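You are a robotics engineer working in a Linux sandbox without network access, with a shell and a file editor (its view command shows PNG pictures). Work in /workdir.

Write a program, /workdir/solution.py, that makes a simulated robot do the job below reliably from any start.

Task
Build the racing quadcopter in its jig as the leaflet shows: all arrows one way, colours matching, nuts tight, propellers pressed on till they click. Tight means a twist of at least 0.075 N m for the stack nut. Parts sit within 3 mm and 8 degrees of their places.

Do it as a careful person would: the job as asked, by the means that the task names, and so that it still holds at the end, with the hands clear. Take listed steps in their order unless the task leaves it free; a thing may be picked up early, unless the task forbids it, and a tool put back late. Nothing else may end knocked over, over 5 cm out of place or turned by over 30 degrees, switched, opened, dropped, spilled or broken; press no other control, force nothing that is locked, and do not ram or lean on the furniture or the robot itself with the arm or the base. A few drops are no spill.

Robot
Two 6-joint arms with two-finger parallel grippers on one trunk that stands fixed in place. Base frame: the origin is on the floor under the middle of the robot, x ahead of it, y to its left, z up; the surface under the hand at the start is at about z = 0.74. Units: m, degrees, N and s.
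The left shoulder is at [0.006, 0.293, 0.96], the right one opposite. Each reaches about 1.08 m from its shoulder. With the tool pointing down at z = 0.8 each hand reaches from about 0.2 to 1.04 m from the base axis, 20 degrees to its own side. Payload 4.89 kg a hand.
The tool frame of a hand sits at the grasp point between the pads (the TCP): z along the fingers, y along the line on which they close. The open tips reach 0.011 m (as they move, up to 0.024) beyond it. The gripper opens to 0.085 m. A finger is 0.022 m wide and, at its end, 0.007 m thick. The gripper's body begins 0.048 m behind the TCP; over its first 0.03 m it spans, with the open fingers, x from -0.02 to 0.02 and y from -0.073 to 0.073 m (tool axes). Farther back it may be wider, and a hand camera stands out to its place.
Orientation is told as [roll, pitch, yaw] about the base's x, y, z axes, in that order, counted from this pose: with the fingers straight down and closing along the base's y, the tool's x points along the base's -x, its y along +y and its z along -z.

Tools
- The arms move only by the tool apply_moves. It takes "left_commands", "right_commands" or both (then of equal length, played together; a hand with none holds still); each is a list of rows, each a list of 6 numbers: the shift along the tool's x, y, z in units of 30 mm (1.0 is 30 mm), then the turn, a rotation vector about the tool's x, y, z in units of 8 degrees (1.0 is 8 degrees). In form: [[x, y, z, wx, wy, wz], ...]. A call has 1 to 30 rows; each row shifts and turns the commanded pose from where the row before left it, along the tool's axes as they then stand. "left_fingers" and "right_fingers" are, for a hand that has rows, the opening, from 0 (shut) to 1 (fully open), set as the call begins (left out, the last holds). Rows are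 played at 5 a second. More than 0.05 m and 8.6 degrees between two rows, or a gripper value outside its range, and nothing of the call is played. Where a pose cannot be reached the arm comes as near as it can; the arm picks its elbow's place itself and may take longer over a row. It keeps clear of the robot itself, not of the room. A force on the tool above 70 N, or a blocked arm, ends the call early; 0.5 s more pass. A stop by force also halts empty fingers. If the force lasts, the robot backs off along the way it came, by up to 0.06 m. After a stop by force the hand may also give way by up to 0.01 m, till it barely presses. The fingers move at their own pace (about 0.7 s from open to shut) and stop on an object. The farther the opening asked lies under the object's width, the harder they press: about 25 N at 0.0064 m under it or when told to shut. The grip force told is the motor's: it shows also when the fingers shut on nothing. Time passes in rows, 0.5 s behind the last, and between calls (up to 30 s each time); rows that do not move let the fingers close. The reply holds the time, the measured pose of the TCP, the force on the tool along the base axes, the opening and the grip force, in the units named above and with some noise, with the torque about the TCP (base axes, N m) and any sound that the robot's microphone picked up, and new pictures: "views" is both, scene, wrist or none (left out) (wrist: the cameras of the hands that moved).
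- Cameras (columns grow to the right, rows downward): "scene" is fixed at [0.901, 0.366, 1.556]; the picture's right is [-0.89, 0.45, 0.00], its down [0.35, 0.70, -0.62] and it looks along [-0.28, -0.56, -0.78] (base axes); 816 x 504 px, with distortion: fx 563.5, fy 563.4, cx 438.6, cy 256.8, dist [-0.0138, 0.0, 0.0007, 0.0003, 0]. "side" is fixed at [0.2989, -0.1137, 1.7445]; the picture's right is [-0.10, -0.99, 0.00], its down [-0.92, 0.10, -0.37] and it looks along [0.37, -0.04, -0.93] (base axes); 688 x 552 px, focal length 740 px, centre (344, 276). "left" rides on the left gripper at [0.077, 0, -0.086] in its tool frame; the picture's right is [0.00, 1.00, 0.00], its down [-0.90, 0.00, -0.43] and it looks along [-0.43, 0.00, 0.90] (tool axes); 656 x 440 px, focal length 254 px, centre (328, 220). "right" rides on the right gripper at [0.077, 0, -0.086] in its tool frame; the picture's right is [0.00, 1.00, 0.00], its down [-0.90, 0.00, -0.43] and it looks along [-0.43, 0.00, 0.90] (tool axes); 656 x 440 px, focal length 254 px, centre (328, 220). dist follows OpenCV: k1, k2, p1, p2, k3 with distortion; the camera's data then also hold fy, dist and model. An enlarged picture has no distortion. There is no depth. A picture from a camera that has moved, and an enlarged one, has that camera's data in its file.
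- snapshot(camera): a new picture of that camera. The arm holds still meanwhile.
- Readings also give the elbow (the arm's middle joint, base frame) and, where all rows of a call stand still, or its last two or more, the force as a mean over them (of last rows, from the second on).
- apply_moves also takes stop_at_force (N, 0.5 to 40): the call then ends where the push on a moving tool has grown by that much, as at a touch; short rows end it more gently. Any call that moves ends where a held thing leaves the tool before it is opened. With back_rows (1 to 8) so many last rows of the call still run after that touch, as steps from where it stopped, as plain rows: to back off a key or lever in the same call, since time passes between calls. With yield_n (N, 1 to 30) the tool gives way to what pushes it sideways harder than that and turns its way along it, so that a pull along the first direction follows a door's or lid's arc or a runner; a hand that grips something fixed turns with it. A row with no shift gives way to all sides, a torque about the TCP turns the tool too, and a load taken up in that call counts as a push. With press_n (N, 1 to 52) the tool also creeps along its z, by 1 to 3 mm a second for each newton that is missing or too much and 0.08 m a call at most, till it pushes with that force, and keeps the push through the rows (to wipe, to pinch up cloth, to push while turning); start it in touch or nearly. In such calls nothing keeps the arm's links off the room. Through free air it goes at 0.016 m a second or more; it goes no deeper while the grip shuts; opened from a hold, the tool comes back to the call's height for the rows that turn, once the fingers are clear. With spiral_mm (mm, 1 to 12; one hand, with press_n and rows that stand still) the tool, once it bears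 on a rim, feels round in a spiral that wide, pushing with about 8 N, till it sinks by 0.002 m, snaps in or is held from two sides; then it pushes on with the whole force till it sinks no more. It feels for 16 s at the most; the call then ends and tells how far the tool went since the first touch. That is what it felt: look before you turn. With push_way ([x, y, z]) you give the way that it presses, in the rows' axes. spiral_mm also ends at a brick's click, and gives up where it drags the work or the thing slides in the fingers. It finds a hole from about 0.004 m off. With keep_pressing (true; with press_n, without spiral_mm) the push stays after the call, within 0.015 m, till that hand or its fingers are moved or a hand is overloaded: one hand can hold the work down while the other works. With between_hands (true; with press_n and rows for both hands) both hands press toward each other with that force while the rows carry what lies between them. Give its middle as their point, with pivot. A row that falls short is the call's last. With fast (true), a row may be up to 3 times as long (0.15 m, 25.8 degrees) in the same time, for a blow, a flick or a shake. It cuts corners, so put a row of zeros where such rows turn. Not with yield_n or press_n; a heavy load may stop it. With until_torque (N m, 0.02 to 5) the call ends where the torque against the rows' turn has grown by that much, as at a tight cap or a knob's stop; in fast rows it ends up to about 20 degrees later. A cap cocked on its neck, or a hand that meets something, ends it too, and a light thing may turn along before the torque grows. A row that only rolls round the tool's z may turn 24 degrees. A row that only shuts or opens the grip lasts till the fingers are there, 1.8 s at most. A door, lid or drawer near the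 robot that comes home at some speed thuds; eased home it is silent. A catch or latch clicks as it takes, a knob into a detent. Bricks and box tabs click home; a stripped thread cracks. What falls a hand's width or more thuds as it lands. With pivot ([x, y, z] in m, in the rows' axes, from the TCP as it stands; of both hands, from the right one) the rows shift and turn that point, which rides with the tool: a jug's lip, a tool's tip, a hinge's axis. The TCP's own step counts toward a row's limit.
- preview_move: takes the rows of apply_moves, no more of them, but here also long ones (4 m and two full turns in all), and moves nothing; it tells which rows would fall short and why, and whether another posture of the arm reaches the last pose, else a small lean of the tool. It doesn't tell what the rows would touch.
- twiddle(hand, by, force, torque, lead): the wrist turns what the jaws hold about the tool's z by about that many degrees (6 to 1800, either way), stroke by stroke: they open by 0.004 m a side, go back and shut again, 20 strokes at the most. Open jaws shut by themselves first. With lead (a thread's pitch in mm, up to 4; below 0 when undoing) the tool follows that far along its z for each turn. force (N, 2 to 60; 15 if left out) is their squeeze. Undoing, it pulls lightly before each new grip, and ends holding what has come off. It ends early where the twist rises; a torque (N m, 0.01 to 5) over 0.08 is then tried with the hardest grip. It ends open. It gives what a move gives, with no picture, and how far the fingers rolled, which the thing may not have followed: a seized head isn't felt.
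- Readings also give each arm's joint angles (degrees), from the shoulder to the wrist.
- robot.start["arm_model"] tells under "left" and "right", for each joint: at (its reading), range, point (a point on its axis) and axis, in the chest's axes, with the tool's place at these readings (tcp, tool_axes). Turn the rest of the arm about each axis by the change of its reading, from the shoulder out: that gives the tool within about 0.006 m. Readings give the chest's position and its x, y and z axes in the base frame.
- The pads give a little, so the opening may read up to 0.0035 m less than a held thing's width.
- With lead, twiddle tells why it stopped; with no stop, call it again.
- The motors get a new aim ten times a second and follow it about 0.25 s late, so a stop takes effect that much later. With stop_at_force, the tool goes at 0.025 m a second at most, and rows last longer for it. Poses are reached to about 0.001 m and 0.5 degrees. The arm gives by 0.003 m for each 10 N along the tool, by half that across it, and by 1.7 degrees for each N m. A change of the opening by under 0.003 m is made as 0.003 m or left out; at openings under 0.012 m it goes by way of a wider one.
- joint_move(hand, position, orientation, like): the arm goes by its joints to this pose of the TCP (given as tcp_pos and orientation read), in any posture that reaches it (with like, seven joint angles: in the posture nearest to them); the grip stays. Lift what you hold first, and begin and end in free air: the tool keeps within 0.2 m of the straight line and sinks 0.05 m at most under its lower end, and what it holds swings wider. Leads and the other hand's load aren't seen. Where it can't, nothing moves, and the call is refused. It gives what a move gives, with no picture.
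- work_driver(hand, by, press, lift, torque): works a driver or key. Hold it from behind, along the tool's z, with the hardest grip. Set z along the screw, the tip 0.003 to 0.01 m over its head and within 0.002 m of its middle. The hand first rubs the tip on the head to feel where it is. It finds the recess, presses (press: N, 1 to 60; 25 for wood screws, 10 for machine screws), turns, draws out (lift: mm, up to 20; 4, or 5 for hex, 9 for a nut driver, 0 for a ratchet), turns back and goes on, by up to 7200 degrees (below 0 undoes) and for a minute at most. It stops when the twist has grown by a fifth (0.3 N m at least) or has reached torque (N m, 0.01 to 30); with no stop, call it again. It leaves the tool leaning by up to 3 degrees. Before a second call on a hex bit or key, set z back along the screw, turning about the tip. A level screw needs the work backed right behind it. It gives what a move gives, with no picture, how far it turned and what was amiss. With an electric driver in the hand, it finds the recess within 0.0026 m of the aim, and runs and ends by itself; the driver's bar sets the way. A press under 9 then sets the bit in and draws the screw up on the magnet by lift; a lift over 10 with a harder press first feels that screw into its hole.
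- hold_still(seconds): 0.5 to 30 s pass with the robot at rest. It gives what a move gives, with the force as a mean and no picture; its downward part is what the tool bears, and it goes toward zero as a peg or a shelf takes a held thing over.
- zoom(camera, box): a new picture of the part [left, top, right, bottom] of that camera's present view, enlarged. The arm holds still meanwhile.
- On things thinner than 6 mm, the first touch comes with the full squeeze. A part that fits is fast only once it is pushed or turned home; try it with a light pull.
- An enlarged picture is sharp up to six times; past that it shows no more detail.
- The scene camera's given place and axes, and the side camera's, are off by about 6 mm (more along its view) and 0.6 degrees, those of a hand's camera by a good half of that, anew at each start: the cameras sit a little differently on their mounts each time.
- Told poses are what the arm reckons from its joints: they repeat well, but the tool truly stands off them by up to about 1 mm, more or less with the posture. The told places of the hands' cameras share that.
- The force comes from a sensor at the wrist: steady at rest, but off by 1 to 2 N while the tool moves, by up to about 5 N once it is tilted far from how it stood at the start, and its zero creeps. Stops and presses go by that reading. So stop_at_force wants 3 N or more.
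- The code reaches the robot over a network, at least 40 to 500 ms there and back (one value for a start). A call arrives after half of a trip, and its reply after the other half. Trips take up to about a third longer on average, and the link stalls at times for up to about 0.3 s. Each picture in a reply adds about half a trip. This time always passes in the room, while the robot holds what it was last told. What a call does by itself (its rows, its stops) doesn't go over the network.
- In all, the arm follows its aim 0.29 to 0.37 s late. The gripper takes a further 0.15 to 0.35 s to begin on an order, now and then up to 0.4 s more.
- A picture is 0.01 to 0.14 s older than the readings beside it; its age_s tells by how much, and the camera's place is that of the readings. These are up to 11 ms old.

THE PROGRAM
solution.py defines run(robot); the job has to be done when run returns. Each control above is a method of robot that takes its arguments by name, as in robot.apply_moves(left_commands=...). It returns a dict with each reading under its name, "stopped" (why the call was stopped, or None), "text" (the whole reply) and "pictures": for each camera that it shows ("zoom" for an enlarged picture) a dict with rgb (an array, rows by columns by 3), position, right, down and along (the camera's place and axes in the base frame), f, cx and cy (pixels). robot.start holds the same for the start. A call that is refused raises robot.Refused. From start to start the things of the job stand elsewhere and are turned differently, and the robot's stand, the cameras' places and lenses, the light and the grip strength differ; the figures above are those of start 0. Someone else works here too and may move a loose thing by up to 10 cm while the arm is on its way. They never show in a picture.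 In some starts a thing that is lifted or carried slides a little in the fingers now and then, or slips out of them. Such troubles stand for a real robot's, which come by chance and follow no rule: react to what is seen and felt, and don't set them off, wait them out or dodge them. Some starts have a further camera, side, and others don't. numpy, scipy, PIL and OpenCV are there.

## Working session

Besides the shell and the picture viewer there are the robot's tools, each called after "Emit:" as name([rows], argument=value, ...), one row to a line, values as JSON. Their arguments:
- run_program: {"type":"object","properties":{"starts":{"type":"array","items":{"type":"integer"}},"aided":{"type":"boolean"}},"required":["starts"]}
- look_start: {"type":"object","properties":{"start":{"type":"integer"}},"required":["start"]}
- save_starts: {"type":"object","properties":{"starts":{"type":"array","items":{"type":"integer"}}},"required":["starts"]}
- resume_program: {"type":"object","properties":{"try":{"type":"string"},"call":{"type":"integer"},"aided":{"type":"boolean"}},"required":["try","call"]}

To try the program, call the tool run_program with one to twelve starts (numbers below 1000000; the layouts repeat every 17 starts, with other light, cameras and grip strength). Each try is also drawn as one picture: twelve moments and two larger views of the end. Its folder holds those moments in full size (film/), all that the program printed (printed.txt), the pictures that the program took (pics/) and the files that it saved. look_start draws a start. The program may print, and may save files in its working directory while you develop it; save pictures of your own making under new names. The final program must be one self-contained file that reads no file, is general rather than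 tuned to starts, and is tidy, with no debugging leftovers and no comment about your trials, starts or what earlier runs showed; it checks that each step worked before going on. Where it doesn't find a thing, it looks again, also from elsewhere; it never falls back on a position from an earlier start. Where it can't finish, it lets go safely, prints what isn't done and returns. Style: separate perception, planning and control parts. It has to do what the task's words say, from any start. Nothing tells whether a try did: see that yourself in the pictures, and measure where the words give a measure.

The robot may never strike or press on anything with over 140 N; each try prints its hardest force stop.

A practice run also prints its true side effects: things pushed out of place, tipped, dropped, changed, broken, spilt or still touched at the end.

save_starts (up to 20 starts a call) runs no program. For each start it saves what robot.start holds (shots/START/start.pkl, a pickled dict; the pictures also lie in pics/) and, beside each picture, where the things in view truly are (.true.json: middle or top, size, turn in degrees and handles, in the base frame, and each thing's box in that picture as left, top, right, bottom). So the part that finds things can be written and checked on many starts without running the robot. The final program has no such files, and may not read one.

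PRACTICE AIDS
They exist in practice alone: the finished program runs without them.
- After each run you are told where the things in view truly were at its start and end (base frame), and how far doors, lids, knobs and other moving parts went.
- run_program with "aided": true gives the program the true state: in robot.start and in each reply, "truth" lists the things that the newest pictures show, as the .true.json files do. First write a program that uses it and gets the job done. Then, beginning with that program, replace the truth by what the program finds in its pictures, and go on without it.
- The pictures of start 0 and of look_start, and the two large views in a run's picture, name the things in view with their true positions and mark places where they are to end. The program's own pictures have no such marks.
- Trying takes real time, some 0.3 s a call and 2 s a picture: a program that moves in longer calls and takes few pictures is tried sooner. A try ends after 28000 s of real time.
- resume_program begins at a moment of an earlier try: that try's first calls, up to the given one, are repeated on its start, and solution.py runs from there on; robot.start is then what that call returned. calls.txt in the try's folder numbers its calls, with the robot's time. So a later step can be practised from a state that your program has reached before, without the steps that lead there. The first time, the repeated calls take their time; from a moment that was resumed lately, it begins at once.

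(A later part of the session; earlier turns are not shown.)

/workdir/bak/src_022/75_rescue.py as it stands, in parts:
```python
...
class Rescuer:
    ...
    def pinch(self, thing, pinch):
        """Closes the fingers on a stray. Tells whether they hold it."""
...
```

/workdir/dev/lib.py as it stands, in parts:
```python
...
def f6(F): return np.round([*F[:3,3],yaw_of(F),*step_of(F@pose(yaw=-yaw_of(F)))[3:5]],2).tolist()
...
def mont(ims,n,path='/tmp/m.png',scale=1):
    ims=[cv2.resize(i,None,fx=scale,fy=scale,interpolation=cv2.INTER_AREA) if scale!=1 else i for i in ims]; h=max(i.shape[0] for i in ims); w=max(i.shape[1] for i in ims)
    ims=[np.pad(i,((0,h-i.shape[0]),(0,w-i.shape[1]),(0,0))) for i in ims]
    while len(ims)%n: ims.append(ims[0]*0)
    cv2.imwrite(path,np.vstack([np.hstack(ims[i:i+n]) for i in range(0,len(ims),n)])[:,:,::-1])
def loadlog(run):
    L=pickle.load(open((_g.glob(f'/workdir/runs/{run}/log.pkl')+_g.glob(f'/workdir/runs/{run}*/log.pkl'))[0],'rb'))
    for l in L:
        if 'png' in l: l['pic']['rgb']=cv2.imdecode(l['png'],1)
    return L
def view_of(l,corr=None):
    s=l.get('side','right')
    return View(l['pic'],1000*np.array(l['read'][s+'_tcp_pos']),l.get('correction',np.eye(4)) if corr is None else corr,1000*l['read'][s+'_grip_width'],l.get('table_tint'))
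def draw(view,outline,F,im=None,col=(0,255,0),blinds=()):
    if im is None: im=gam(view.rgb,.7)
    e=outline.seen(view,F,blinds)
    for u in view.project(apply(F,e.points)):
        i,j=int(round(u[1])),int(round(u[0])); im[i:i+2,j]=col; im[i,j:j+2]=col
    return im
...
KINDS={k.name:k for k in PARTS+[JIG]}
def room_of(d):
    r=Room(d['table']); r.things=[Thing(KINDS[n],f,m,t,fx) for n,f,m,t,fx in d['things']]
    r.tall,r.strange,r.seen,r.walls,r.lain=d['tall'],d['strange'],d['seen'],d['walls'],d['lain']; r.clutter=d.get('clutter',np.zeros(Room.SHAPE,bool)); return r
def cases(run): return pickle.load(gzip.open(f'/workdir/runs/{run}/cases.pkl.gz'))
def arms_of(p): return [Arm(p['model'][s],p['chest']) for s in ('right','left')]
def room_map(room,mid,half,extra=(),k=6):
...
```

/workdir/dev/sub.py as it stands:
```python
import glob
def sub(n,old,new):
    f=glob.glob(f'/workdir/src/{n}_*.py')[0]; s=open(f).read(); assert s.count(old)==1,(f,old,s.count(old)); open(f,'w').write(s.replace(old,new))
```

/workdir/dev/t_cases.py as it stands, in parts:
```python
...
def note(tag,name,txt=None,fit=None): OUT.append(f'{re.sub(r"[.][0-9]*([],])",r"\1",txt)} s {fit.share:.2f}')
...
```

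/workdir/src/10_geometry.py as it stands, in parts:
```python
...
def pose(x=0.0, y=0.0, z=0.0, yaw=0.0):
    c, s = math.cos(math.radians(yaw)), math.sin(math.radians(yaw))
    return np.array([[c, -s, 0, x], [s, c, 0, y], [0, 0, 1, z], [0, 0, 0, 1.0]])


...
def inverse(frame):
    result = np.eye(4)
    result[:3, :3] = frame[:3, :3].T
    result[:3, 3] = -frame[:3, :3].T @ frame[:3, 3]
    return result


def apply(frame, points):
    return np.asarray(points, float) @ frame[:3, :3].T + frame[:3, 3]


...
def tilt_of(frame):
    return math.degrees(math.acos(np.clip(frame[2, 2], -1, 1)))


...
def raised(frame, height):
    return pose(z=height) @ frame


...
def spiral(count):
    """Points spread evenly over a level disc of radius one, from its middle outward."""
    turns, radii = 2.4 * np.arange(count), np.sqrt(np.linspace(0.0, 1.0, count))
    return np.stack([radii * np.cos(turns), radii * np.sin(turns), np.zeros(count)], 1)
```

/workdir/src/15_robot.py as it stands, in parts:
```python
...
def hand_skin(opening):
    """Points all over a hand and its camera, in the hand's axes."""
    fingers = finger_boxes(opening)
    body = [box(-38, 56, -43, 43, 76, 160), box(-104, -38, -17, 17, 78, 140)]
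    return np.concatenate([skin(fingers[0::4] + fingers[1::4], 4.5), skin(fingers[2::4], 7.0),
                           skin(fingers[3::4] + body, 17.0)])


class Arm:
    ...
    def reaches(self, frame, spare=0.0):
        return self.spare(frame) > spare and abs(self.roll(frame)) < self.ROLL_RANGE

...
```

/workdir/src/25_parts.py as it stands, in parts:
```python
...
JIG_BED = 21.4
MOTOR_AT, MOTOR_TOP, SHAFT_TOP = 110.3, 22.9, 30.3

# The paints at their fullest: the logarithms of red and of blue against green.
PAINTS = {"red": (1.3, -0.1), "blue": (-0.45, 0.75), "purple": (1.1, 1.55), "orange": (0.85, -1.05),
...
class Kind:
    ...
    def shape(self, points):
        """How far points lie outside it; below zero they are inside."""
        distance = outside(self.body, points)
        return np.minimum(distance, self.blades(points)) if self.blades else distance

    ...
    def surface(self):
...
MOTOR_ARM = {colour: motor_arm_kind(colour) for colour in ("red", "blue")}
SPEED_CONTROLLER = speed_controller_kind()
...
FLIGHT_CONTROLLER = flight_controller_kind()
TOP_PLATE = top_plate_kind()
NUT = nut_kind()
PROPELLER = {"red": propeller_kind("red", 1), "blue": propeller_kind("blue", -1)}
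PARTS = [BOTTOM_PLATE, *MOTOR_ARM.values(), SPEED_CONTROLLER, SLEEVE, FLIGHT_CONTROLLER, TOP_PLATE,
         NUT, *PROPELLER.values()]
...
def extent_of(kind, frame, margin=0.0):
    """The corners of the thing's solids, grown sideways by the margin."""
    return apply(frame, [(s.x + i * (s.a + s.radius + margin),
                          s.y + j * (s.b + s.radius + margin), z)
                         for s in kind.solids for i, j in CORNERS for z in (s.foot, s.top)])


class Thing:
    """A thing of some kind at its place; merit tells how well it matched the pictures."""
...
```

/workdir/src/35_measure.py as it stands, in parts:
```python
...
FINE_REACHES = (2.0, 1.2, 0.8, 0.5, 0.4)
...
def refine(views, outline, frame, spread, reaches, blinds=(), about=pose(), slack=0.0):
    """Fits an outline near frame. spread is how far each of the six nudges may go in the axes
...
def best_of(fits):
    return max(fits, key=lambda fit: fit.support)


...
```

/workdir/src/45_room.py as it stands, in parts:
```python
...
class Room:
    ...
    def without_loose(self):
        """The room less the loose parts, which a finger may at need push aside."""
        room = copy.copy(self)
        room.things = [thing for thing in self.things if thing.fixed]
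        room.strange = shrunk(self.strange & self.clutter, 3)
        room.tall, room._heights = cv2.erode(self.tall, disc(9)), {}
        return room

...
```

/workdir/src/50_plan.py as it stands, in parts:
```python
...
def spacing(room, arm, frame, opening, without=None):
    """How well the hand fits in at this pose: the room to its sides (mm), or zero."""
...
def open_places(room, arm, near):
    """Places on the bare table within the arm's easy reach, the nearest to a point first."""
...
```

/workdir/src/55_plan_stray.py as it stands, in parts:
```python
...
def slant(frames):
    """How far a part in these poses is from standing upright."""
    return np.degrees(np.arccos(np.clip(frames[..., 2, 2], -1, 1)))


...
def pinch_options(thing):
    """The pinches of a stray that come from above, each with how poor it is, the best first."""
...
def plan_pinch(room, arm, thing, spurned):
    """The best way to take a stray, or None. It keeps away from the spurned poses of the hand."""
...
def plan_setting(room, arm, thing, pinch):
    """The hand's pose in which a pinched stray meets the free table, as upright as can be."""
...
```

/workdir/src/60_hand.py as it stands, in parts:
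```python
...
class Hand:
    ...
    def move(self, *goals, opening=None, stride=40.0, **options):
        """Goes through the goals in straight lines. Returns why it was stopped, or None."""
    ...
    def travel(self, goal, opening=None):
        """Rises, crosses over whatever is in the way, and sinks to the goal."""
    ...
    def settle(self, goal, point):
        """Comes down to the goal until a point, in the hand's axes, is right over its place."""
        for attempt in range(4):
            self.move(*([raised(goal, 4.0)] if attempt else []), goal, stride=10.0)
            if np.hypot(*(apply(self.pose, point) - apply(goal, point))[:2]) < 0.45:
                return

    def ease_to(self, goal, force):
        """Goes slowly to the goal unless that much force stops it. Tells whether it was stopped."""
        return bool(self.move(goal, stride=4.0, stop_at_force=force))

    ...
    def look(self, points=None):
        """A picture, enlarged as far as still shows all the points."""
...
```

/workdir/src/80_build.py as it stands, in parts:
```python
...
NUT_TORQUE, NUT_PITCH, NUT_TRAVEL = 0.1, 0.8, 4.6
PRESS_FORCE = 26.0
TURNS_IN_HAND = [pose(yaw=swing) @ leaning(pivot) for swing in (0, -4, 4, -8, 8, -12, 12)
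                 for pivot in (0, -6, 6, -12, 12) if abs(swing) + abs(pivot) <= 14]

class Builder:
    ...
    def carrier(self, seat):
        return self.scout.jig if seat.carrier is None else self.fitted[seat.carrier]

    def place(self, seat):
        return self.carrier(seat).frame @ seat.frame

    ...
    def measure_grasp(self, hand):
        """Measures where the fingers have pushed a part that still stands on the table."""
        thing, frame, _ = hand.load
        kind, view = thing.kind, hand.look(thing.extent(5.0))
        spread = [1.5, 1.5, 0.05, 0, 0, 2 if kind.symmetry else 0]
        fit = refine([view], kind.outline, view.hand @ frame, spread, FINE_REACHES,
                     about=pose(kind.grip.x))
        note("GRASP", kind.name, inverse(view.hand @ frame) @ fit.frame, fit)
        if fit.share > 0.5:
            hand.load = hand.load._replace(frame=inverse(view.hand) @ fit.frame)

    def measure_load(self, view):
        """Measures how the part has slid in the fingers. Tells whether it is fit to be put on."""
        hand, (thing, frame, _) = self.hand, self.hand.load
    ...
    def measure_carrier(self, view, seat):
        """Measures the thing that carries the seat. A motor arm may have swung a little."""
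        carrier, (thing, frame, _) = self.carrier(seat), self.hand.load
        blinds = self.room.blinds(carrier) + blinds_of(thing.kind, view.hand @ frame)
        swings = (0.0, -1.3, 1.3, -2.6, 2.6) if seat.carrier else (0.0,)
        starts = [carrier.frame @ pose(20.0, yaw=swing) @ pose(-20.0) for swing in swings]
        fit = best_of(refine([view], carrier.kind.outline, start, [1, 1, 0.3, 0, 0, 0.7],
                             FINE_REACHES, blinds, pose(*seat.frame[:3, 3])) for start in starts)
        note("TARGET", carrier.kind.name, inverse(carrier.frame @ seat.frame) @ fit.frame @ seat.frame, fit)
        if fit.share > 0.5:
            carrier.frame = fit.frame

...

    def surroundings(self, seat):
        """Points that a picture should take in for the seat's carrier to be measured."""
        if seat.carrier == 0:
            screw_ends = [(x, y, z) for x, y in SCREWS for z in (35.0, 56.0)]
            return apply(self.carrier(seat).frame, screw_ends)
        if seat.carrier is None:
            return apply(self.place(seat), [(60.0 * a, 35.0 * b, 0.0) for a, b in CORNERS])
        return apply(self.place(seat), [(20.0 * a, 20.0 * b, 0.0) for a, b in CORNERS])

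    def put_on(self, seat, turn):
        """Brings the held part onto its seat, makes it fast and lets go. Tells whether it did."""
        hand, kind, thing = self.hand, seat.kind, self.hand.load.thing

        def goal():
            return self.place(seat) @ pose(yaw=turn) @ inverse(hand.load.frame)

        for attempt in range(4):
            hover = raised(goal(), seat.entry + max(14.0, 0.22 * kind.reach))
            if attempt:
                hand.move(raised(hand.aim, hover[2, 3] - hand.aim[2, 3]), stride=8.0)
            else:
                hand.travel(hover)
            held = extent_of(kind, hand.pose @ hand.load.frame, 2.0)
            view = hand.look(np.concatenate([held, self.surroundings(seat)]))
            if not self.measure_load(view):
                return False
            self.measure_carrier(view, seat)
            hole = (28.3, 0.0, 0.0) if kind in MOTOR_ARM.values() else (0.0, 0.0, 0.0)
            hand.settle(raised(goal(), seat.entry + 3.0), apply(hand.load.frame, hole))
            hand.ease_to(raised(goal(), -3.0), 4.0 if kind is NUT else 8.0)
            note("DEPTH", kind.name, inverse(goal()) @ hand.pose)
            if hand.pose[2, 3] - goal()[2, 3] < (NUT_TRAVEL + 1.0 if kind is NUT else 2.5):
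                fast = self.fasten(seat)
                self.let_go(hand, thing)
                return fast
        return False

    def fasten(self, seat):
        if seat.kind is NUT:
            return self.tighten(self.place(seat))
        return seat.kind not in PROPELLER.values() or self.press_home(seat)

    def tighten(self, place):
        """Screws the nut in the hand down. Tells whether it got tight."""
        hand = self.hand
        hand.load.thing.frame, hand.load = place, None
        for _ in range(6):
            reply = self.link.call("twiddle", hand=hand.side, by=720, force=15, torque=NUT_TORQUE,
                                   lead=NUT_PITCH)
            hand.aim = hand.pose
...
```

```bash
cd /workdir && python3 - <<'E'
exec(open('dev/sub.py').read())
sub(80,"""        swings = (0.0, -1.3, 1.3, -2.6, 2.6) if seat.carrier else (0.0,)
        starts = [carrier.frame @ pose(20.0, yaw=swing) @ pose(-20.0) for swing in swings]
        fit = best_of(refine([view], carrier.kind.outline, start, [1, 1, 0.3, 0, 0, 0.7],
                             FINE_REACHES, blinds, pose(*seat.frame[:3, 3])) for start in starts)
""","""        swings = (0.0, -2.0, 2.0) if seat.carrier else (0.0,)
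        starts = [carrier.frame @ pose(*offset) @ pose(20.0, yaw=swing) @ pose(-20.0)
                  for offset in 3.0 * spiral(24) for swing in swings]
        fit = best_of(refine([view], carrier.kind.outline, start, [1, 1, 0.3, 0, 0, 0.7],
                             FINE_REACHES, blinds, pose(*seat.frame[:3, 3])) for start in starts)
""")
E
grep -n "def spiral" -A8 src/*.py | cut -d- -f3-; cat src/10_geometry.py | sed -n 1,71p; cat src/15_robot.py
```

```text
src/10_geometry.py:68:def spiral(count):
    """Points spread evenly over a level disc of radius one, from its middle outward."""
    turns, radii = 2.4 * np.arange(count), np.sqrt(np.linspace(0.0, 1.0, count))
    return np.stack([radii * np.cos(turns), radii * np.sin(turns), np.zeros(count)], 1)
# ======================================================================================
# Geometry: poses are 4 x 4 matrices, lengths are in mm and angles in degrees
# ======================================================================================

def pose(x=0.0, y=0.0, z=0.0, yaw=0.0):
    c, s = math.cos(math.radians(yaw)), math.sin(math.radians(yaw))
    return np.array([[c, -s, 0, x], [s, c, 0, y], [0, 0, 1, z], [0, 0, 0, 1.0]])


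def nudge(step):
    """The pose of a shift (first three numbers) and a rotation vector (last three)."""
    result = np.eye(4)
    result[:3, :3] = cv2.Rodrigues(np.radians(np.asarray(step[3:], float)))[0]
    result[:3, 3] = step[:3]
    return result


def leaning(angle):
    return nudge([0.0, 0.0, 0.0, 0.0, angle, 0.0])


def step_of(frame):
    """The inverse of nudge."""
    turn = Rotation.from_matrix(frame[:3, :3]).as_rotvec(degrees=True)
    return np.concatenate([frame[:3, 3], turn])


def inverse(frame):
    result = np.eye(4)
    result[:3, :3] = frame[:3, :3].T
    result[:3, 3] = -frame[:3, :3].T @ frame[:3, 3]
    return result


def apply(frame, points):
    return np.asarray(points, float) @ frame[:3, :3].T + frame[:3, 3]


def yaw_of(frame):
    return math.degrees(math.atan2(frame[1, 0] - frame[0, 1], frame[0, 0] + frame[1, 1]))


def tilt_of(frame):
    return math.degrees(math.acos(np.clip(frame[2, 2], -1, 1)))


def wrap(angle):
    return (angle + 180.0) % 360.0 - 180.0


def raised(frame, height):
    return pose(z=height) @ frame


def levelled(frame, z):
    return pose(frame[0, 3], frame[1, 3], z, yaw_of(frame))


def apart(a, b):
    """The level distance between two poses."""
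    return float(np.hypot(*(a[:2, 3] - b[:2, 3])))


def unit(vectors):
    return vectors / np.maximum(np.linalg.norm(vectors, axis=-1, keepdims=True), 1e-9)


def spiral(count):
    """Points spread evenly over a level disc of radius one, from its middle outward."""
    turns, radii = 2.4 * np.arange(count), np.sqrt(np.linspace(0.0, 1.0, count))
    return np.stack([radii * np.cos(turns), radii * np.sin(turns), np.zeros(count)], 1)
# ======================================================================================
# The robot's shape
# ======================================================================================

FULL_OPENING = 85.0
MOST_ROWS = 30
ROW_UNITS = np.array([-1 / 30, 1 / 30, -1 / 30, -1 / 8, 1 / 8, -1 / 8])
PICTURE_SIZE = np.array([656, 440])
FOCAL_LENGTH = 253.8
CAMERA = np.array([[0.0, 0.9026, 0.4305, -76.75], [1.0, 0.0, 0.0, 0.0],
                   [0.0, 0.4305, -0.9026, 86.4], [0.0, 0.0, 0.0, 1.0]])


def tip_depth(opening):
    """How far the finger tips reach beyond the grasp point."""
    return math.sqrt(57.15 ** 2 - (opening / 2 - 5.0) ** 2) - 32.4


def box(x0, x1, y0, y1, z0, z1):
    low, high = np.array([x0, y0, z0], float), np.array([x1, y1, z1], float)
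    return (low + high) / 2, np.abs(high - low) / 2


def placed_boxes(frame, boxes):
    return [(frame @ pose(*middle), half) for middle, half in boxes]


def finger_boxes(opening, grow=0.0):
    """Boxes round the fingers and their links, in the hand's axes."""
    inner, tip = opening / 2, -tip_depth(opening)
    boxes = []
    for sign in (1, -1):
        boxes += [box(-11, 11, sign * inner, sign * (inner + 6.6), tip, tip + 38),
                  box(-8, 8, sign * (inner + 6), sign * (inner + 13), tip + 6, tip + 38),
                  box(-14, 14, sign * inner, sign * (inner + 32), tip + 39, tip + 62),
                  box(-20, 20, sign * min(inner, 8), sign * max(inner + 32, 66), tip + 62, 100)]
    return [(middle, half + grow) for middle, half in boxes]


def skin(boxes, gap):
    """Points on the faces of boxes, at most gap apart."""
    points = []
    for middle, half in boxes:
        steps = [np.linspace(-1, 1, math.ceil(2 * size / gap) + 1) for size in half]
        grid = np.stack(np.meshgrid(*steps), -1).reshape(-1, 3)
        points.append(middle + half * grid[np.abs(grid).max(1) == 1])
    return np.concatenate(points)


@lru_cache(maxsize=None)
def hand_skin(opening):
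    """Points all over a hand and its camera, in the hand's axes."""
    fingers = finger_boxes(opening)
    body = [box(-38, 56, -43, 43, 76, 160), box(-104, -38, -17, 17, 78, 140)]
    return np.concatenate([skin(fingers[0::4] + fingers[1::4], 4.5), skin(fingers[2::4], 7.0),
                           skin(fingers[3::4] + body, 17.0)])


class Arm:
    """What an arm can reach, from the robot's own arm model."""

    ROLL_RANGE = 165.0
    OVERHANG = 50.0             # of the forearm, beyond the first wrist joint
    GIRTH = 48.0 * unit(skin([box(-1, 1, -1, 1, -1, 1)], 1.0))

    def __init__(self, model, chest):
        points = 1000.0 * (np.array(model["point"]) + chest)
        across = np.array(model["axis"][1])
        tcp = 1000.0 * (np.array(model["tcp"]) + chest)

        def in_plane(vector):
            return float(np.linalg.norm(vector - (vector @ across) * across))

        self.base = points[0]
        self.offset = float((points[6] - points[0]) @ across)
        self.upper, self.fore = in_plane(points[3] - points[1]), in_plane(points[4] - points[3])
        self.wrist = in_plane(points[6] - points[5]) / math.sqrt(2.0)
        self.tool = self.wrist + float(np.linalg.norm(tcp - points[6]))

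    def heading(self, frame):
        """The way that the arm's plane points while the hand is at frame."""
        x, y, _ = frame[:3, 3] + self.tool * frame[:3, 2] - self.base
        aside = math.asin(np.clip(self.offset / math.hypot(x, y), -1, 1))
        return math.degrees(math.atan2(y, x) - aside)

    def roll(self, frame):
        return wrap(yaw_of(frame) - self.heading(frame))

    def wrist_joints(self, frame):
        """The arm's plane, and in its axes the two joints between the hand and the forearm."""
        plane = pose(*self.base, self.heading(frame))
        hand = inverse(plane) @ frame
        outer = hand[:3, 3] + self.tool * hand[:3, 2]
        return plane, outer, outer - self.wrist * unit(np.cross([0.0, 1.0, 0.0], hand[:3, 2]))

    def spare(self, frame):
        """How much farther the arm could stretch at this pose; below zero it is out of reach."""
        stretch = math.hypot(*self.wrist_joints(frame)[2][::2])
        return min(self.upper + self.fore - 6.0 - stretch, stretch - 135.0)

    def links(self, frame):
        """Points round the wrist and the forearm while the hand is at frame."""
        plane, outer, inner = self.wrist_joints(frame)
        stretch = math.hypot(inner[0], inner[2])
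        bend = (self.upper ** 2 + stretch ** 2 - self.fore ** 2) / (2 * self.upper * stretch)
        rise = math.atan2(inner[2], inner[0]) + math.acos(np.clip(bend, -1, 1))
        elbow = self.upper * np.array([math.cos(rise), 0.0, math.sin(rise)])
        heel = inner * [1, 0, 1]
        joints = [apply(inverse(plane) @ frame, [0, 0, 160.0]), outer,
                  inner + 20.0 * unit(inner - outer), heel + self.OVERHANG * unit(heel - elbow),
                  elbow]
        spine = np.concatenate([np.linspace(a, b, 5) for a, b in zip(joints, joints[1:])])
        return apply(plane, (spine[:, None] + self.GIRTH).reshape(-1, 3))

    def reaches(self, frame, spare=0.0):
        return self.spare(frame) > spare and abs(self.roll(frame)) < self.ROLL_RANGE

    def path(self, start, goal, stride):
        """Poses from start to goal, with the wrist rolling the way that its joint allows."""
        def parts(frame):
            lean = frame @ pose(yaw=-yaw_of(frame))
            return np.append(step_of(lean), self.heading(frame) + self.roll(frame))

        a, b = parts(start), parts(goal)
        turn = np.linalg.norm(b[3:6] - a[3:6]) + abs(b[6] - a[6])
        count = max(1, math.ceil(np.linalg.norm(b[:3] - a[:3]) / stride), math.ceil(turn / 8.0))
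        between = [a + (b - a) * (index + 1) / count for index in range(count)]
        return [nudge(values[:6]) @ pose(yaw=values[6]) for values in between]
```

```bash
cd /workdir && python3 - <<'E'
exec(open('dev/sub.py').read())
s=open('src/80_build.py').read()
a=s.index("    def put_on(self, seat, turn):"); b=s.index("    def fasten(self, seat):")
s=s[:a]+'''    def put_on(self, seat, turn):
        """Brings the held part onto its seat, makes it fast and lets go. Tells whether it did."""
        hand, kind, thing = self.hand, seat.kind, self.hand.load.thing
        hover = seat.entry + max(14.0, 0.22 * kind.reach)
        hole = SCREW_HOLE if kind in MOTOR_ARM.values() else np.zeros(3)

        def goal(height=0.0):
            return self.place(seat) @ pose(z=height, yaw=turn) @ inverse(hand.load.frame)

        for attempt in range(4):
            lookout = goal(hover) @ pose(STAND_OFF if kind in BOARDS else 0.0)
            if attempt:
                hand.move(raised(hand.aim, lookout[2, 3] - hand.aim[2, 3]), stride=8.0)
            hand.travel(lookout)
            view = hand.look(np.concatenate([self.load_extent(), self.surroundings(seat)]))
            if not self.measure_load(view) or not self.measure_carrier(view, seat):
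                return False
            if kind in BOARDS:
                hand.move(goal(hover))
            hand.settle(goal(seat.entry + 3.0), apply(hand.load.frame, hole))
            if kind in MOTOR_ARM.values() and not self.threads(goal(seat.entry - 6.0)):
                continue
            hand.ease_to(goal(-3.0), 4.0 if kind is NUT else 8.0)
            note("DEPTH", kind.name, inverse(goal()) @ hand.pose)
            if hand.pose[2, 3] - goal()[2, 3] < (NUT_TRAVEL + 1.0 if kind is NUT else 2.5):
                fast = self.fasten(seat)
                self.let_go(hand, thing)
                return fast
        return False

    def threads(self, goal):
        """Lowers a motor arm just past a screw's end. Tells whether the screw is in its hole.

        If it is not, the arm tips up in the fingers too lightly for that to be felt."""
        hand, load = self.hand, self.hand.load
        hand.ease_to(goal, 8.0)
        self.measure_load(hand.look(self.load_extent()))
        rise = (apply(hand.load.frame, SCREW_HOLE) - apply(load.frame, SCREW_HOLE))[2]
        note("THREAD", load.thing.kind.name, f"{rise:.1f}")
        if rise < 3.0:
            hand.load = load
        return rise < 3.0

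'''+s[b:]
open('src/80_build.py','w').write(s)
sub(80,"""        if fit.share > 0.5:
            carrier.frame = fit.frame

    def let_go""","""        if fit.share > 0.5:
            carrier.frame = fit.frame
        return fit.share > 0.5

    def let_go""")
sub(80,'''"""Measures the thing that carries the seat. A motor arm may have swung a little."""''','''"""Measures the thing that carries the seat. Tells whether it is where it belongs."""''')
sub(80,'''    def surroundings(self, seat):''','''    def load_extent(self):
        return extent_of(self.hand.load.thing.kind, self.hand.pose @ self.hand.load.frame, 2.0)

    def surroundings(self, seat):''')
sub(80,'''PRESS_FORCE = 26.0
''','''PRESS_FORCE = 26.0
STAND_OFF = 50.0            # from where a board in the fingers does not hide the screws
''')
sub(25,'''MOTOR_AT, MOTOR_TOP, SHAFT_TOP = 110.3, 22.9, 30.3
''','''MOTOR_AT, MOTOR_TOP, SHAFT_TOP = 110.3, 22.9, 30.3
SCREW_HOLE = (28.3, 0.0, 0.0)       # in a motor arm
''')
sub(25,'''PARTS = [BOTTOM''','''BOARDS = (SPEED_CONTROLLER, FLIGHT_CONTROLLER, TOP_PLATE)
PARTS = [BOTTOM''')
E
cat src/47_stray.py
```

```text
# ======================================================================================
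# Perception: locating a stray part, one that has fallen and lies anyhow
# ======================================================================================

STRAY_REACHES = (4.0, 2.8, 2.0, 1.4, 1.0, 0.7, 0.6)
# The rounds of the rough search: poses kept, points scored, and the steps in mm and degrees.
ROUGH_ROUNDS = ((300, 70, 3.5, 12.0), (70, 200, 1.8, 7.0), (24, 600, 0.8, 3.5))


def off_table(view):
    """For each pixel: -1 on the lit table, 1 on other things, and between in what may be shade."""
    bare = bare_table(view)
    light = np.log(view.blurred(1.4).mean(-1) + 6.0)
    usual = light
    for margin in (9.0, 0.1, 0.1):
        weight = (bare & (light > usual - margin)) + 1e-4
        usual = cv2.blur(light * weight, (121, 121)) / cv2.blur(weight, (121, 121))
    return np.where(bare, np.interp(light - usual, (-0.35, -0.12), (0.0, -1.0)), 1.0)


def changes(view, earlier, level):
    """For each pixel: 1 where it differs from an earlier picture, 0 in new shade, else below 0."""
    pixels = np.dstack(np.meshgrid(*(np.arange(size) for size in view.rgb.shape[1::-1])))
    places = earlier.project(view.on_level(pixels, level)).astype(np.float32)
    before = np.log(cv2.remap(earlier.blurred(0.7), places, None, cv2.INTER_LINEAR,
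                              borderMode=cv2.BORDER_REPLICATE) + 10.0)
    now = np.log(view.blurred(0.7) + 10.0)
    now -= np.median(now - before, axis=(0, 1))
    square = np.ones((3, 3))
    nearest = np.clip(now, cv2.erode(before, square), cv2.dilate(before, square))
    change = cv2.blur(now - nearest, (3, 3))
    light, tint = change.mean(-1), change[..., [0, 2]] - change[..., [1]]
    shade = np.clip(tint @ SHADOW_TINT / (SHADOW_TINT @ SHADOW_TINT), 0.0, np.maximum(-light, 0.0))
    painted = np.linalg.norm(tint - shade[..., None] * SHADOW_TINT, axis=-1)
    by_tint = np.interp(painted - 0.2 * np.maximum(-light, 0.0), (0.05, 0.16), (-0.7, 1.0))
    by_light = np.interp(light, (-1.0, -0.5, -0.15, -0.08, 0.08, 0.16),
                         (0.6, 0.0, -0.1, -0.7, -0.7, 1.0))
    return np.maximum(by_tint, by_light)


def roofs(view, things):
    """For each pixel, the height below which the things hide what lies there."""
    slices = [(thing.frame[2, 3] + z, apply(thing.frame, rim_at(solid, z)))
              for thing in things for solid in thing.kind.body
              for z in np.linspace(solid.foot, solid.top, 4)]
    heights = np.zeros(view.rgb.shape[:2], np.float32)
    for height, corners in sorted(slices, key=lambda piece: piece[0]):
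        if apply(inverse(view.frame), corners)[:, 2].min() > 10.0:
            cv2.fillConvexPoly(heights, np.round(view.project(corners)).astype(np.int32), height)
    return heights


class Evidence:
    """How much the pixels of some pictures speak for a stray; earlier ones show no stray."""

    def __init__(self, room, views, earlier):
        self.room, self.layers = room, []
        self.floor = np.full(room.SHAPE, room.table)
        for jig in (thing for thing in room.things if thing.kind is JIG):
            local = apply(inverse(jig.frame), np.dstack([room.places, self.floor]))
            tops = [solid.top * (beside(solid, local) < -3.0) for solid in JIG.solids]
            self.floor += np.max(tops, axis=0)
        for index, view in enumerate(views):
            pixels = np.dstack(np.meshgrid(*(np.arange(size) for size in view.rgb.shape[1::-1])))
            ground = view.on_level(pixels, room.table)
            votes = off_table(view)
            if earlier:
                changed = changes(view, earlier[index], room.table + 20.0)
                votes = np.where(votes < 1.0, np.minimum(votes, changed), changed)
                known = silhouettes(view, [thing for thing in room.things if not thing.fixed], 1.0)
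            else:
                known = silhouettes(view, room.things, 1.0) | room.clutter[room.cells(ground)]
            votes = np.where(known, np.minimum(votes, 0.0), votes) * view.shows(ground)
            self.layers.append((view, votes.astype(np.float32), roofs(view, room.things)))

    def votes(self, points):
        """For each picture, its camera's place and its votes at these points."""
        for view, votes, roof in self.layers:
            pixels = np.clip(view.project(points) + 0.5, 0, PICTURE_SIZE - 1).astype(np.int32)
            at = pixels[..., 1], pixels[..., 0]
            yield view.frame[:3, 3], votes[at] * (points[..., 2] > roof[at] - 2.0)

    def likely_places(self, middle, half):
        """The places near a point at which most pictures show something new."""
        across, heights = np.arange(-half, half, 3.0), self.room.table + np.arange(3.0, 110.0, 3.0)
        grid = np.meshgrid(middle[0] + across, middle[1] + across, heights)
        places = np.stack(grid, -1).reshape(-1, 3)
        return places[sum(votes for _, votes in self.votes(places)) > 1.5]

    def sunk(self, points):
        """How far points lie within the table or the jig, up to 3 mm."""
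        return np.clip(self.floor[self.room.cells(points)] - 1.5 - points[..., 2], 0.0, 3.0)

    def score(self, kind, frames, count):
        """For each pose, the area of the part's picture that the pixels bear out (square mm)."""
        points, normals, area = kind.surface
        turns = frames[:, :3, :3].transpose(0, 2, 1)
        points, normals = points[:count] @ turns + frames[:, None, :3, 3], normals[:count] @ turns
        total = -self.sunk(points)
        for eye, votes in self.votes(points):
            facing = normals @ unit(eye - points.mean(1))[..., None]
            total += votes * np.maximum(facing[..., 0], 0.0) / len(self.layers)
        return area * total.mean(1)

    def fill(self, kind, frame):
        """How far the pixels bear out the exact silhouette of a part's body; about one at best."""
        total = 0.0
        for view, votes, roof in self.layers:
            mask = np.zeros(votes.shape, np.uint8)
            for solid in kind.body:
                corners = view.project(apply(frame, rim_at(solid, solid.foot, solid.top)))
                cv2.fillConvexPoly(mask, cv2.convexHull(np.int32(8 * corners)), 1, shift=3)
            centre = apply(frame, kind.centre)
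            total += votes[(mask > 0) & (roof < centre[2] + 4.0)].sum() / view.density(centre) ** 2
        sunk = self.sunk(apply(frame, kind.surface.points)).mean()
        return 4.0 * (total / len(self.layers) / kind.surface.area - sunk)


def turned_about(frames, centre, turns, shifts):
    """The poses, each turned about a point in its own axes and shifted."""
    result = frames.copy()
    result[:, :3, :3] = frames[:, :3, :3] @ turns.as_matrix()
    result[:, :3, 3] += (frames[:, :3, :3] - result[:, :3, :3]) @ centre + shifts
    return result


def distinct(kind, frames, count):
    """The first so many of the poses that are not much the same as one before them."""
    points = kind.surface.points
    axes = np.sqrt(3.0) * np.diag(points.std(0))
    ends = axes @ frames[:, :3, :3].transpose(0, 2, 1)
    spans = np.einsum("nki,nkj->nij", ends, ends).reshape(-1, 9) / axes.max()
    marks = np.hstack([frames[:, :3, :3] @ points.mean(0) + frames[:, :3, 3], spans])
    chosen, free = [], np.ones(len(frames), bool)
    while free.any() and len(chosen) < count:
        chosen.append(free.argmax())
        free &= np.linalg.norm(marks - marks[chosen[-1]], axis=1) > 2.0 + 0.2 * axes.max()
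    return frames[chosen]


def rough_poses(evidence, kind, places):
    """The poses in which a part best fills what is new in the pictures, the best first."""
    chance, count = np.random.default_rng(0), 30000
    turns = Rotation.from_quat(chance.normal(size=(count, 4)))
    frames = turned_about(np.tile(pose(*-kind.centre), (count, 1, 1)), kind.centre, turns,
                          chance.choice(places, count))
    scores = evidence.score(kind, frames, 50)
    for kept, points, shift, turn in ROUGH_ROUNDS:
        frames = distinct(kind, frames[np.argsort(-scores)[:3000]], kept)
        scores = evidence.score(kind, frames, points)
        for _ in range(60):
            size = chance.uniform(0.1, 1.0, (len(frames), 3))
            turns = Rotation.from_rotvec(chance.normal(0, turn * size), degrees=True)
            tried = turned_about(frames, kind.centre, turns, chance.normal(0, shift * size))
            gained = evidence.score(kind, tried, points)
            frames[gained > scores], scores = tried[gained > scores], np.maximum(gained, scores)
    good = np.argsort(-scores)[:np.sum(scores > 0.6 * scores.max())]
    return distinct(kind, frames[good], 5 if kind.symmetry else 2)


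def turned_over(kind, frame):
    return frame @ pose(*kind.centre) @ nudge([0, 0, 0, 180, 0, 0]) @ pose(*-kind.centre)


def lookalikes(kind, frame):
    """The turns of a part about its centre that would leave its silhouette much the same."""
    if kind in MOTOR_ARM.values():
        turns = [leaning(pitch) @ nudge([0, 0, 0, roll, 0, 0])
                 for roll in range(0, 360, 20) for pitch in (0, -5, 5, -10, 10)]
    elif kind.symmetry:
        turns = [pose(yaw=yaw) @ nudge([0, 0, 0, roll, 0, 0])
                 for yaw in range(0, kind.symmetry, 90) for roll in (0, 180)]
    else:
        turns = [np.eye(4), *(pose(yaw=137.5 * index) @ leaning(math.degrees(math.acos(height)))
                              for index, height in enumerate(np.linspace(0.95, -1.0, 24)))]
    return [frame @ pose(*kind.centre) @ turn @ pose(*-kind.centre) for turn in turns]


def lies_at(thing, place):
    """Whether a part lies in a pose, give or take what pictures cannot tell."""
    kind, error = thing.kind, inverse(place) @ thing.frame
    if np.linalg.norm(apply(error, kind.centre) - kind.centre) > 2.4:
        return False
    if not kind.symmetry:
        return tilt_of(error) < 12.0
    return tilt_of(error) < 2.5 and abs(wrap(yaw_of(error) * 360.0 / kind.symmetry)) < 8.0


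def locate(room, kind, views, earlier, middle, half, seats=()):
    """A part of this kind that is new within half of a point, or None. It may be on a seat."""
    evidence = Evidence(room, views, earlier)
    places = evidence.likely_places(middle, half)
    starts = [other for frame in (rough_poses(evidence, kind, places) if len(places) > 8 else ())
              for other in lookalikes(kind, frame)]
    if not starts and not seats:
        return None
    spread = np.array([3, 3, 3, 8, 8, 8] if kind.symmetry else [1.5, 1.5, 1.5, 20, 20, 0])
    chance, about, blinds, ranked = np.random.default_rng(0), pose(*kind.centre), room.blinds(), []
    full_support = len(kind.all_round.edges.points) * len(views)
    for attempt in range(5):
        starts.sort(key=lambda start: -evidence.score(kind, start[None], 600)[0])
        for start in [*seats, *starts[:24 if kind.symmetry else 40]]:
            fit = refine(views, kind.all_round, start, spread, STRAY_REACHES, blinds, about, 0.7)
            ranked.append((fit.support / full_support + evidence.fill(kind, fit.frame), fit))
        ranked.sort(key=lambda entry: -entry[0])
        best = ranked[0][1]
        if attempt and best.share > 0.86:
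            break
        starts = lookalikes(kind, best.frame) + [
            fit.frame @ about @ nudge(chance.normal(0.0, 0.8 * spread)) @ inverse(about)
            for _, fit in ranked[:4] for _ in range(3)]
    if earlier:
        before = refine(earlier, kind.all_round, best.frame, spread / 6, STRAY_REACHES[3:], blinds,
                        about, 0.7)
        is_new = before.share < best.share - 0.2
    else:
        is_new = evidence.score(kind, best.frame[None], 900)[0] > 0.025 * kind.surface.area
    note("LOCATE", kind.name, f"{f6(best.frame)} tilt {tilt_of(best.frame):.0f} edges {best.support / full_support:.2f} filled {4.0 * evidence.score(kind, best.frame[None], 900)[0] / kind.surface.area:.2f} before {before.share if earlier else 0:.2f}", best)
    if not is_new or best.share < 0.72 or best.support < 0.08 * full_support:
        return None
    same_both_ways = kind is SLEEVE and tilt_of(best.frame) > 90.0
    return Thing(kind, turned_over(kind, best.frame) if same_both_ways else best.frame)


def is_upright(view, kind, frame):
    """Whether a part seen at frame shows its top rather than its underside."""
    top, underside = (refine([view], kind.all_round, other, [1, 1, 0.1, 0, 0, 1], FINE_REACHES)
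                      for other in (frame, turned_over(kind, frame)))
    note("UPRIGHT", kind.name, f"{top.support} {underside.support}")
    return top.support > underside.support - 15
```

```bash
cd /workdir && cat > /tmp/a.py <<'E'
exec(open('/workdir/dev/lib.py').read())
ims=[]
for run in ('029_start69','029_start72'):
    L=loadlog(run); C,P=cases(run); p=P[-1]; c=C[-1]; kind=KINDS[p['kind']]
    print(run,len(C),len(P),p['kind'],f6(p['frame']),tilt_of(p['frame']),p['spurned'])
    for i in c['pics']:
        v=view_of(L[i]); ims.append(draw(v,kind.all_round,p['frame']))
mont(ims,3)
E
python3 /tmp/a.py; cat dev/t_plan.py
```

```text
029_start69 4 2 blue motor arm [816.89, -135.75, 753.62, -179.87, 87.07, 21.11] 89.59590018489912 []
029_start72 1 1 bottom plate [750.19, -191.54, 748.73, -154.53, -0.03, -0.09] 0.09521221987537051 []
"""Rebuilds the room from a try's first pictures and plans every fetch."""
exec(open('/workdir/dev/lib.py').read())
import multiprocessing as mp, re, os
cv2.setNumThreads(1)
def prep(run):
    T=open(f'/workdir/runs/{run}/trace.txt').read(); L=loadlog(run)
    head=T[:T.index('STOCK')] if 'STOCK' in T else T[:re.search('CONFIRM|FLIP',T).start()]
    n=head.count(' pic')-(0 if 'STOCK' in T else 1)
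    jig=eval(re.search(r'CALIB right.*?\] (\[.*\])',T).group(1)); cal={s:T[:T.index('CALIB '+s)].count(' pic') for s in('right','left')}
    room=Room(jig[2]); J=Thing(JIG,pose(*jig[:4]),fixed=True); room.things.append(J); views=[]
    first_left=next(i for i,l in enumerate(L) if l['side']=='left')
    for s,a in (('right',0),('left',first_left)):
        ref=L[cal[s]]; W=[view_of(L[a+i],ref['correction']) for i in range(3)]
        for w in W: w.table_tint=ref['table_tint']
        room.set_relief(s,W)
    views=[view_of(l) for l in L[cal['right']:first_left]+L[cal['left']:n]]
    room.update(views); before=room.tall.copy(); kinds=[s.kind for s in leaflet_seats()]
    for kind in PARTS:
        for t in room.loose(kind)[kinds.count(kind):]:
            if t.merit<SURE_MERIT: room.dismiss(t)
    room.mark_clutter()
    s=pickle.load(open(f'/workdir/shots/{int(run.split("start")[1])%17}/start.pkl','rb'))
    return room,J,[Arm(s['arm_model'][k],s['chest position']) for k in('right','left')],before
def one(run):
    room,J,arms,before=prep(run); im=room_map(room,[800,-100],330,k=2); seats=leaflet_seats(); out=f'{run}:'
    cv2.putText(im,run,(3,430),0,.6,(255,255,255),1)
    model=finished_model(seats,J)
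    for t in [t for t in room.things if not t.fixed]:
        last=max(i for i,s in enumerate(seats) if s.kind is t.kind); later=room.together_with(model[:last])
        if apart(t.frame,J.frame)<220 and t.merit>SURE_MERIT and not any_grasps(later,arms[:1],t):
            sh=plan_shift(later,arms[0],t,any_grasps(room,arms,t),model[last].frame)
            out+=f' [early {t.kind.name} {"FAIL" if sh is None else ""}]'
            if sh: t.frame=sh.spot
    for seat,m in zip(seats,model):
        things=sorted(room.loose(seat.kind),key=lambda t:apart(t.frame,J.frame))
        if not things: out+=f' [NONE {seat.kind.name}]'; continue
        t=next((t for t in things if plan_fitting(room,arms[0],t,t.frame,m.frame)),None)
        if t is None:
            t=next((t for t in things if plan_shift(room,arms[0],t,any_grasps(room,arms,t),m.frame)),None); out+=' s'
        if t is None:
            t=things[0]; room.things.remove(t); ok=[bool(plan_pinch(r,a,t,[])) for r in (room,room.without_loose()) for a in arms]; room.things.append(t)
            out+=f' [PINCH {t.kind.name} {np.round(t.middle[:2])} {ok}]'
        room.things.remove(t); room.things.append(m)
    return out,im
if __name__=='__main__':
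    with mp.Pool(2) as p: R=p.map(one,sys.argv[1:],1)
    for o,_ in R: print(o)
    mont([r[1] for r in R],4,scale=.75)
```

View /tmp/m.png

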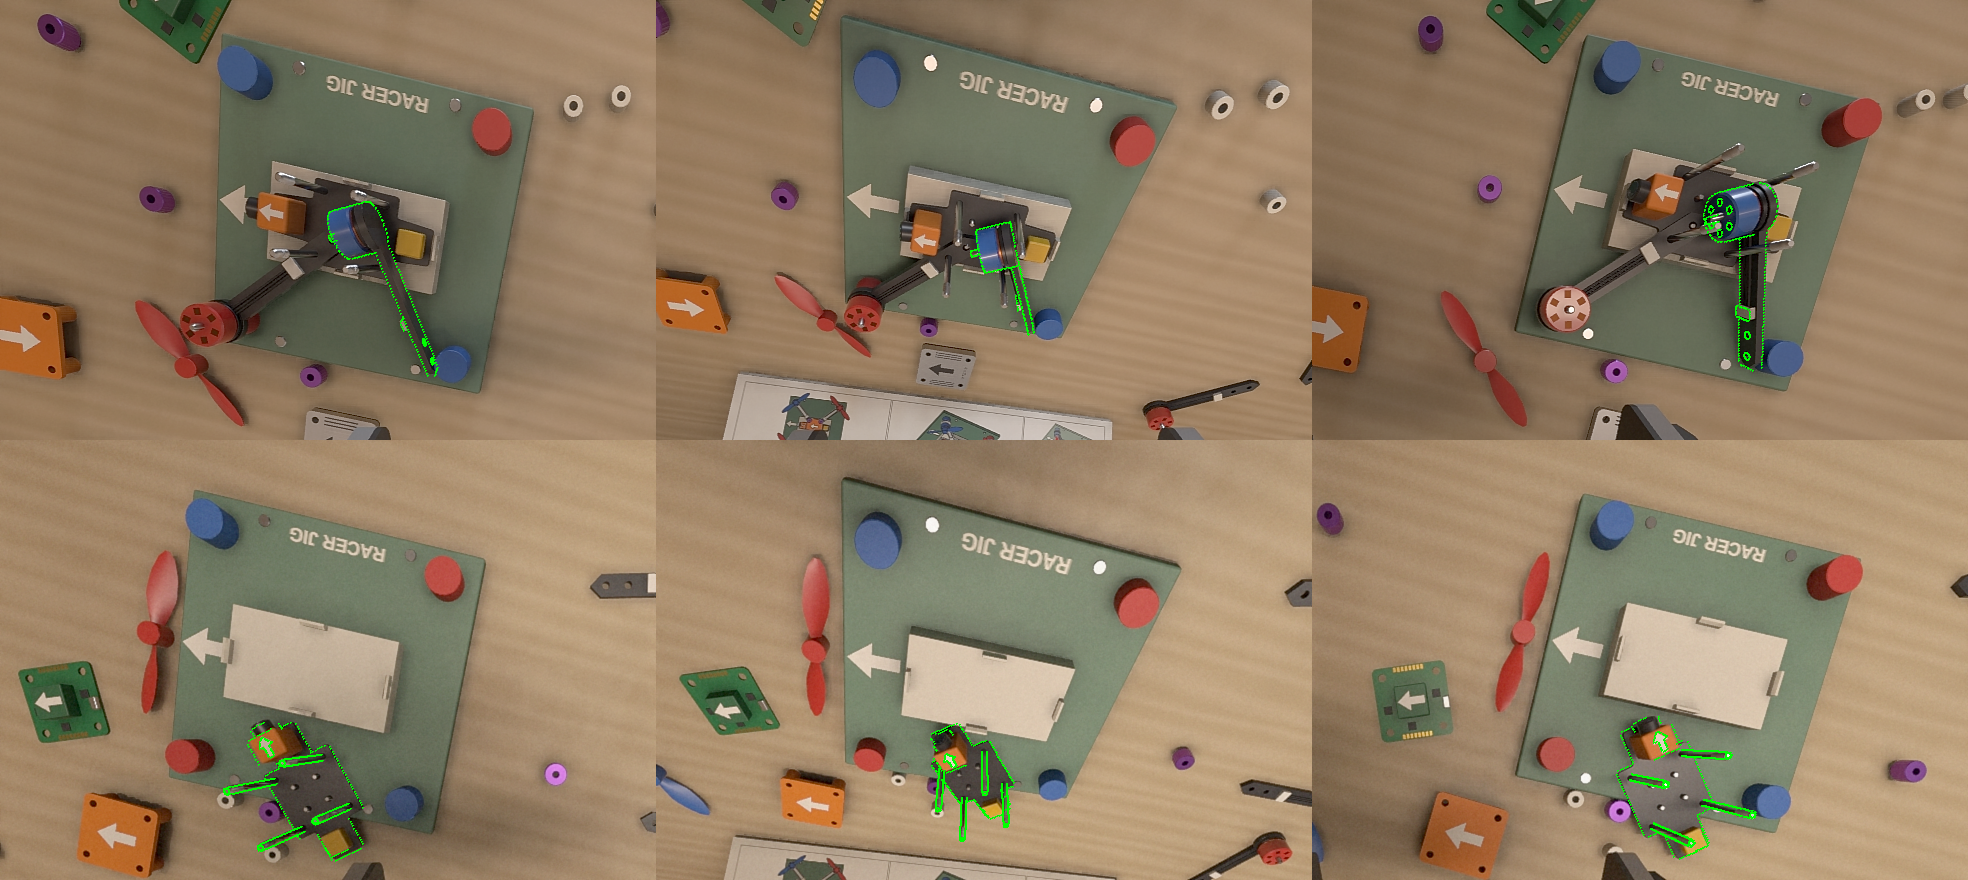

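```bash
cd /workdir && cat > dev/t_why.py <<'E'
exec(open('/workdir/dev/lib.py').read())
import collections
def why(p):
    kind=KINDS[p['kind']]; thing=Thing(kind,p['frame']); room=room_of(p['room']); arms=arms_of(p)
    for rn,r in (('all',room),('fixed',room.without_loose())):
        for an,arm in zip('RL',arms):
            t=time.time(); pinch=plan_pinch(r,arm,thing,p['spurned'])
            s=plan_setting(room,arm,thing,pinch) if pinch else None
            print(rn,an,'pinch',pinch and (f6(pinch.frame),pinch.width,pinch.opening,round(tilt_of(thing.frame@pinch.frame))),'setting',s is not None and round(float(slant(s@inverse(pinch.frame)))),round(time.time()-t,1))
    c=collections.Counter(); r=room.without_loose(); arm=arms[0]
    for cost,hold,frame in pinch_options(thing):
        H=thing.frame@frame; key=(hold.width,round(hold.frame[0,3]))
        if apply(H,hand_skin(round(hold.width)))[:,2].min()<room.table+.8: c[key,'table']+=1; continue
        if kind.shape(apply(frame,hand_skin(round(hold.width+6)))).min()<.8: c[key,'part']+=1; continue
        if not arm.reaches(H,12): c[key,'reach']+=1; continue
        c[key,'room' if not spacing(r,arm,H,hold.width+6) else 'ok']+=1
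    print(dict(c))
for a in sys.argv[1:]:
    run,_,i=a.partition(':'); C,P=cases(run); why(P[int(i or -1)])
E
python3 dev/t_why.py 029_start69 029_start72
```

```text
all R pinch None setting False 28.6
all L pinch None setting False 15.7
fixed R pinch None setting False 17.1
fixed L pinch None setting False 9.7
{((28.0, 110), 'part'): 1688, ((28.0, 110), 'room'): 1653, ((28.0, 110), 'table'): 89, ((28.0, 110), 'reach'): 50}
all R pinch ([38.3, 0.0, 37.94, 0.0, 0.0, 10.0], 21.0, 31.0, 10) setting False 3.1
all L pinch ([38.3, 0.0, 37.94, 0.0, 0.0, 10.0], 21.0, 31.0, 10) setting False 2.1
fixed R pinch ([0.0, 0.0, 16.65, 0.0, 0.0, 0.0], 54.0, 70.0, 0) setting False 1.8
fixed L pinch ([3.01, 0.0, 18.38, 0.0, 0.0, 10.0], 54.0, 70.0, 10) setting False 1.5
{((21.0, 39), 'ok'): 59, ((21.0, 39), 'part'): 301, ((21.0, 39), 'room'): 118, ((54.0, 0), 'room'): 279, ((54.0, 0), 'table'): 715, ((54.0, 0), 'part'): 464, ((21.0, 39), 'table'): 42, ((54.0, 0), 'reach'): 33, ((54.0, 0), 'ok'): 26}
```

```bash
cd /workdir && cat > /tmp/a.py <<'E'
exec(open('/workdir/dev/lib.py').read())
ims=[]
for run in ('029_start72','029_start69'):
    C,P=cases(run); p=P[-1]; room=room_of(p['room']); arms=arms_of(p); kind=KINDS[p['kind']]
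    pl=np.array(list(open_places(room,arms[0],p['frame'][:3,3])))
    print(len(pl))
    ims.append(room_map(room,[700,-150],520,[(pl,(255,255,255)),(apply(p['frame'],kind.surface.points),(255,0,0))],k=3))
mont(ims,2,scale=.9)
E
python3 /tmp/a.py
```

```text
776
707
```

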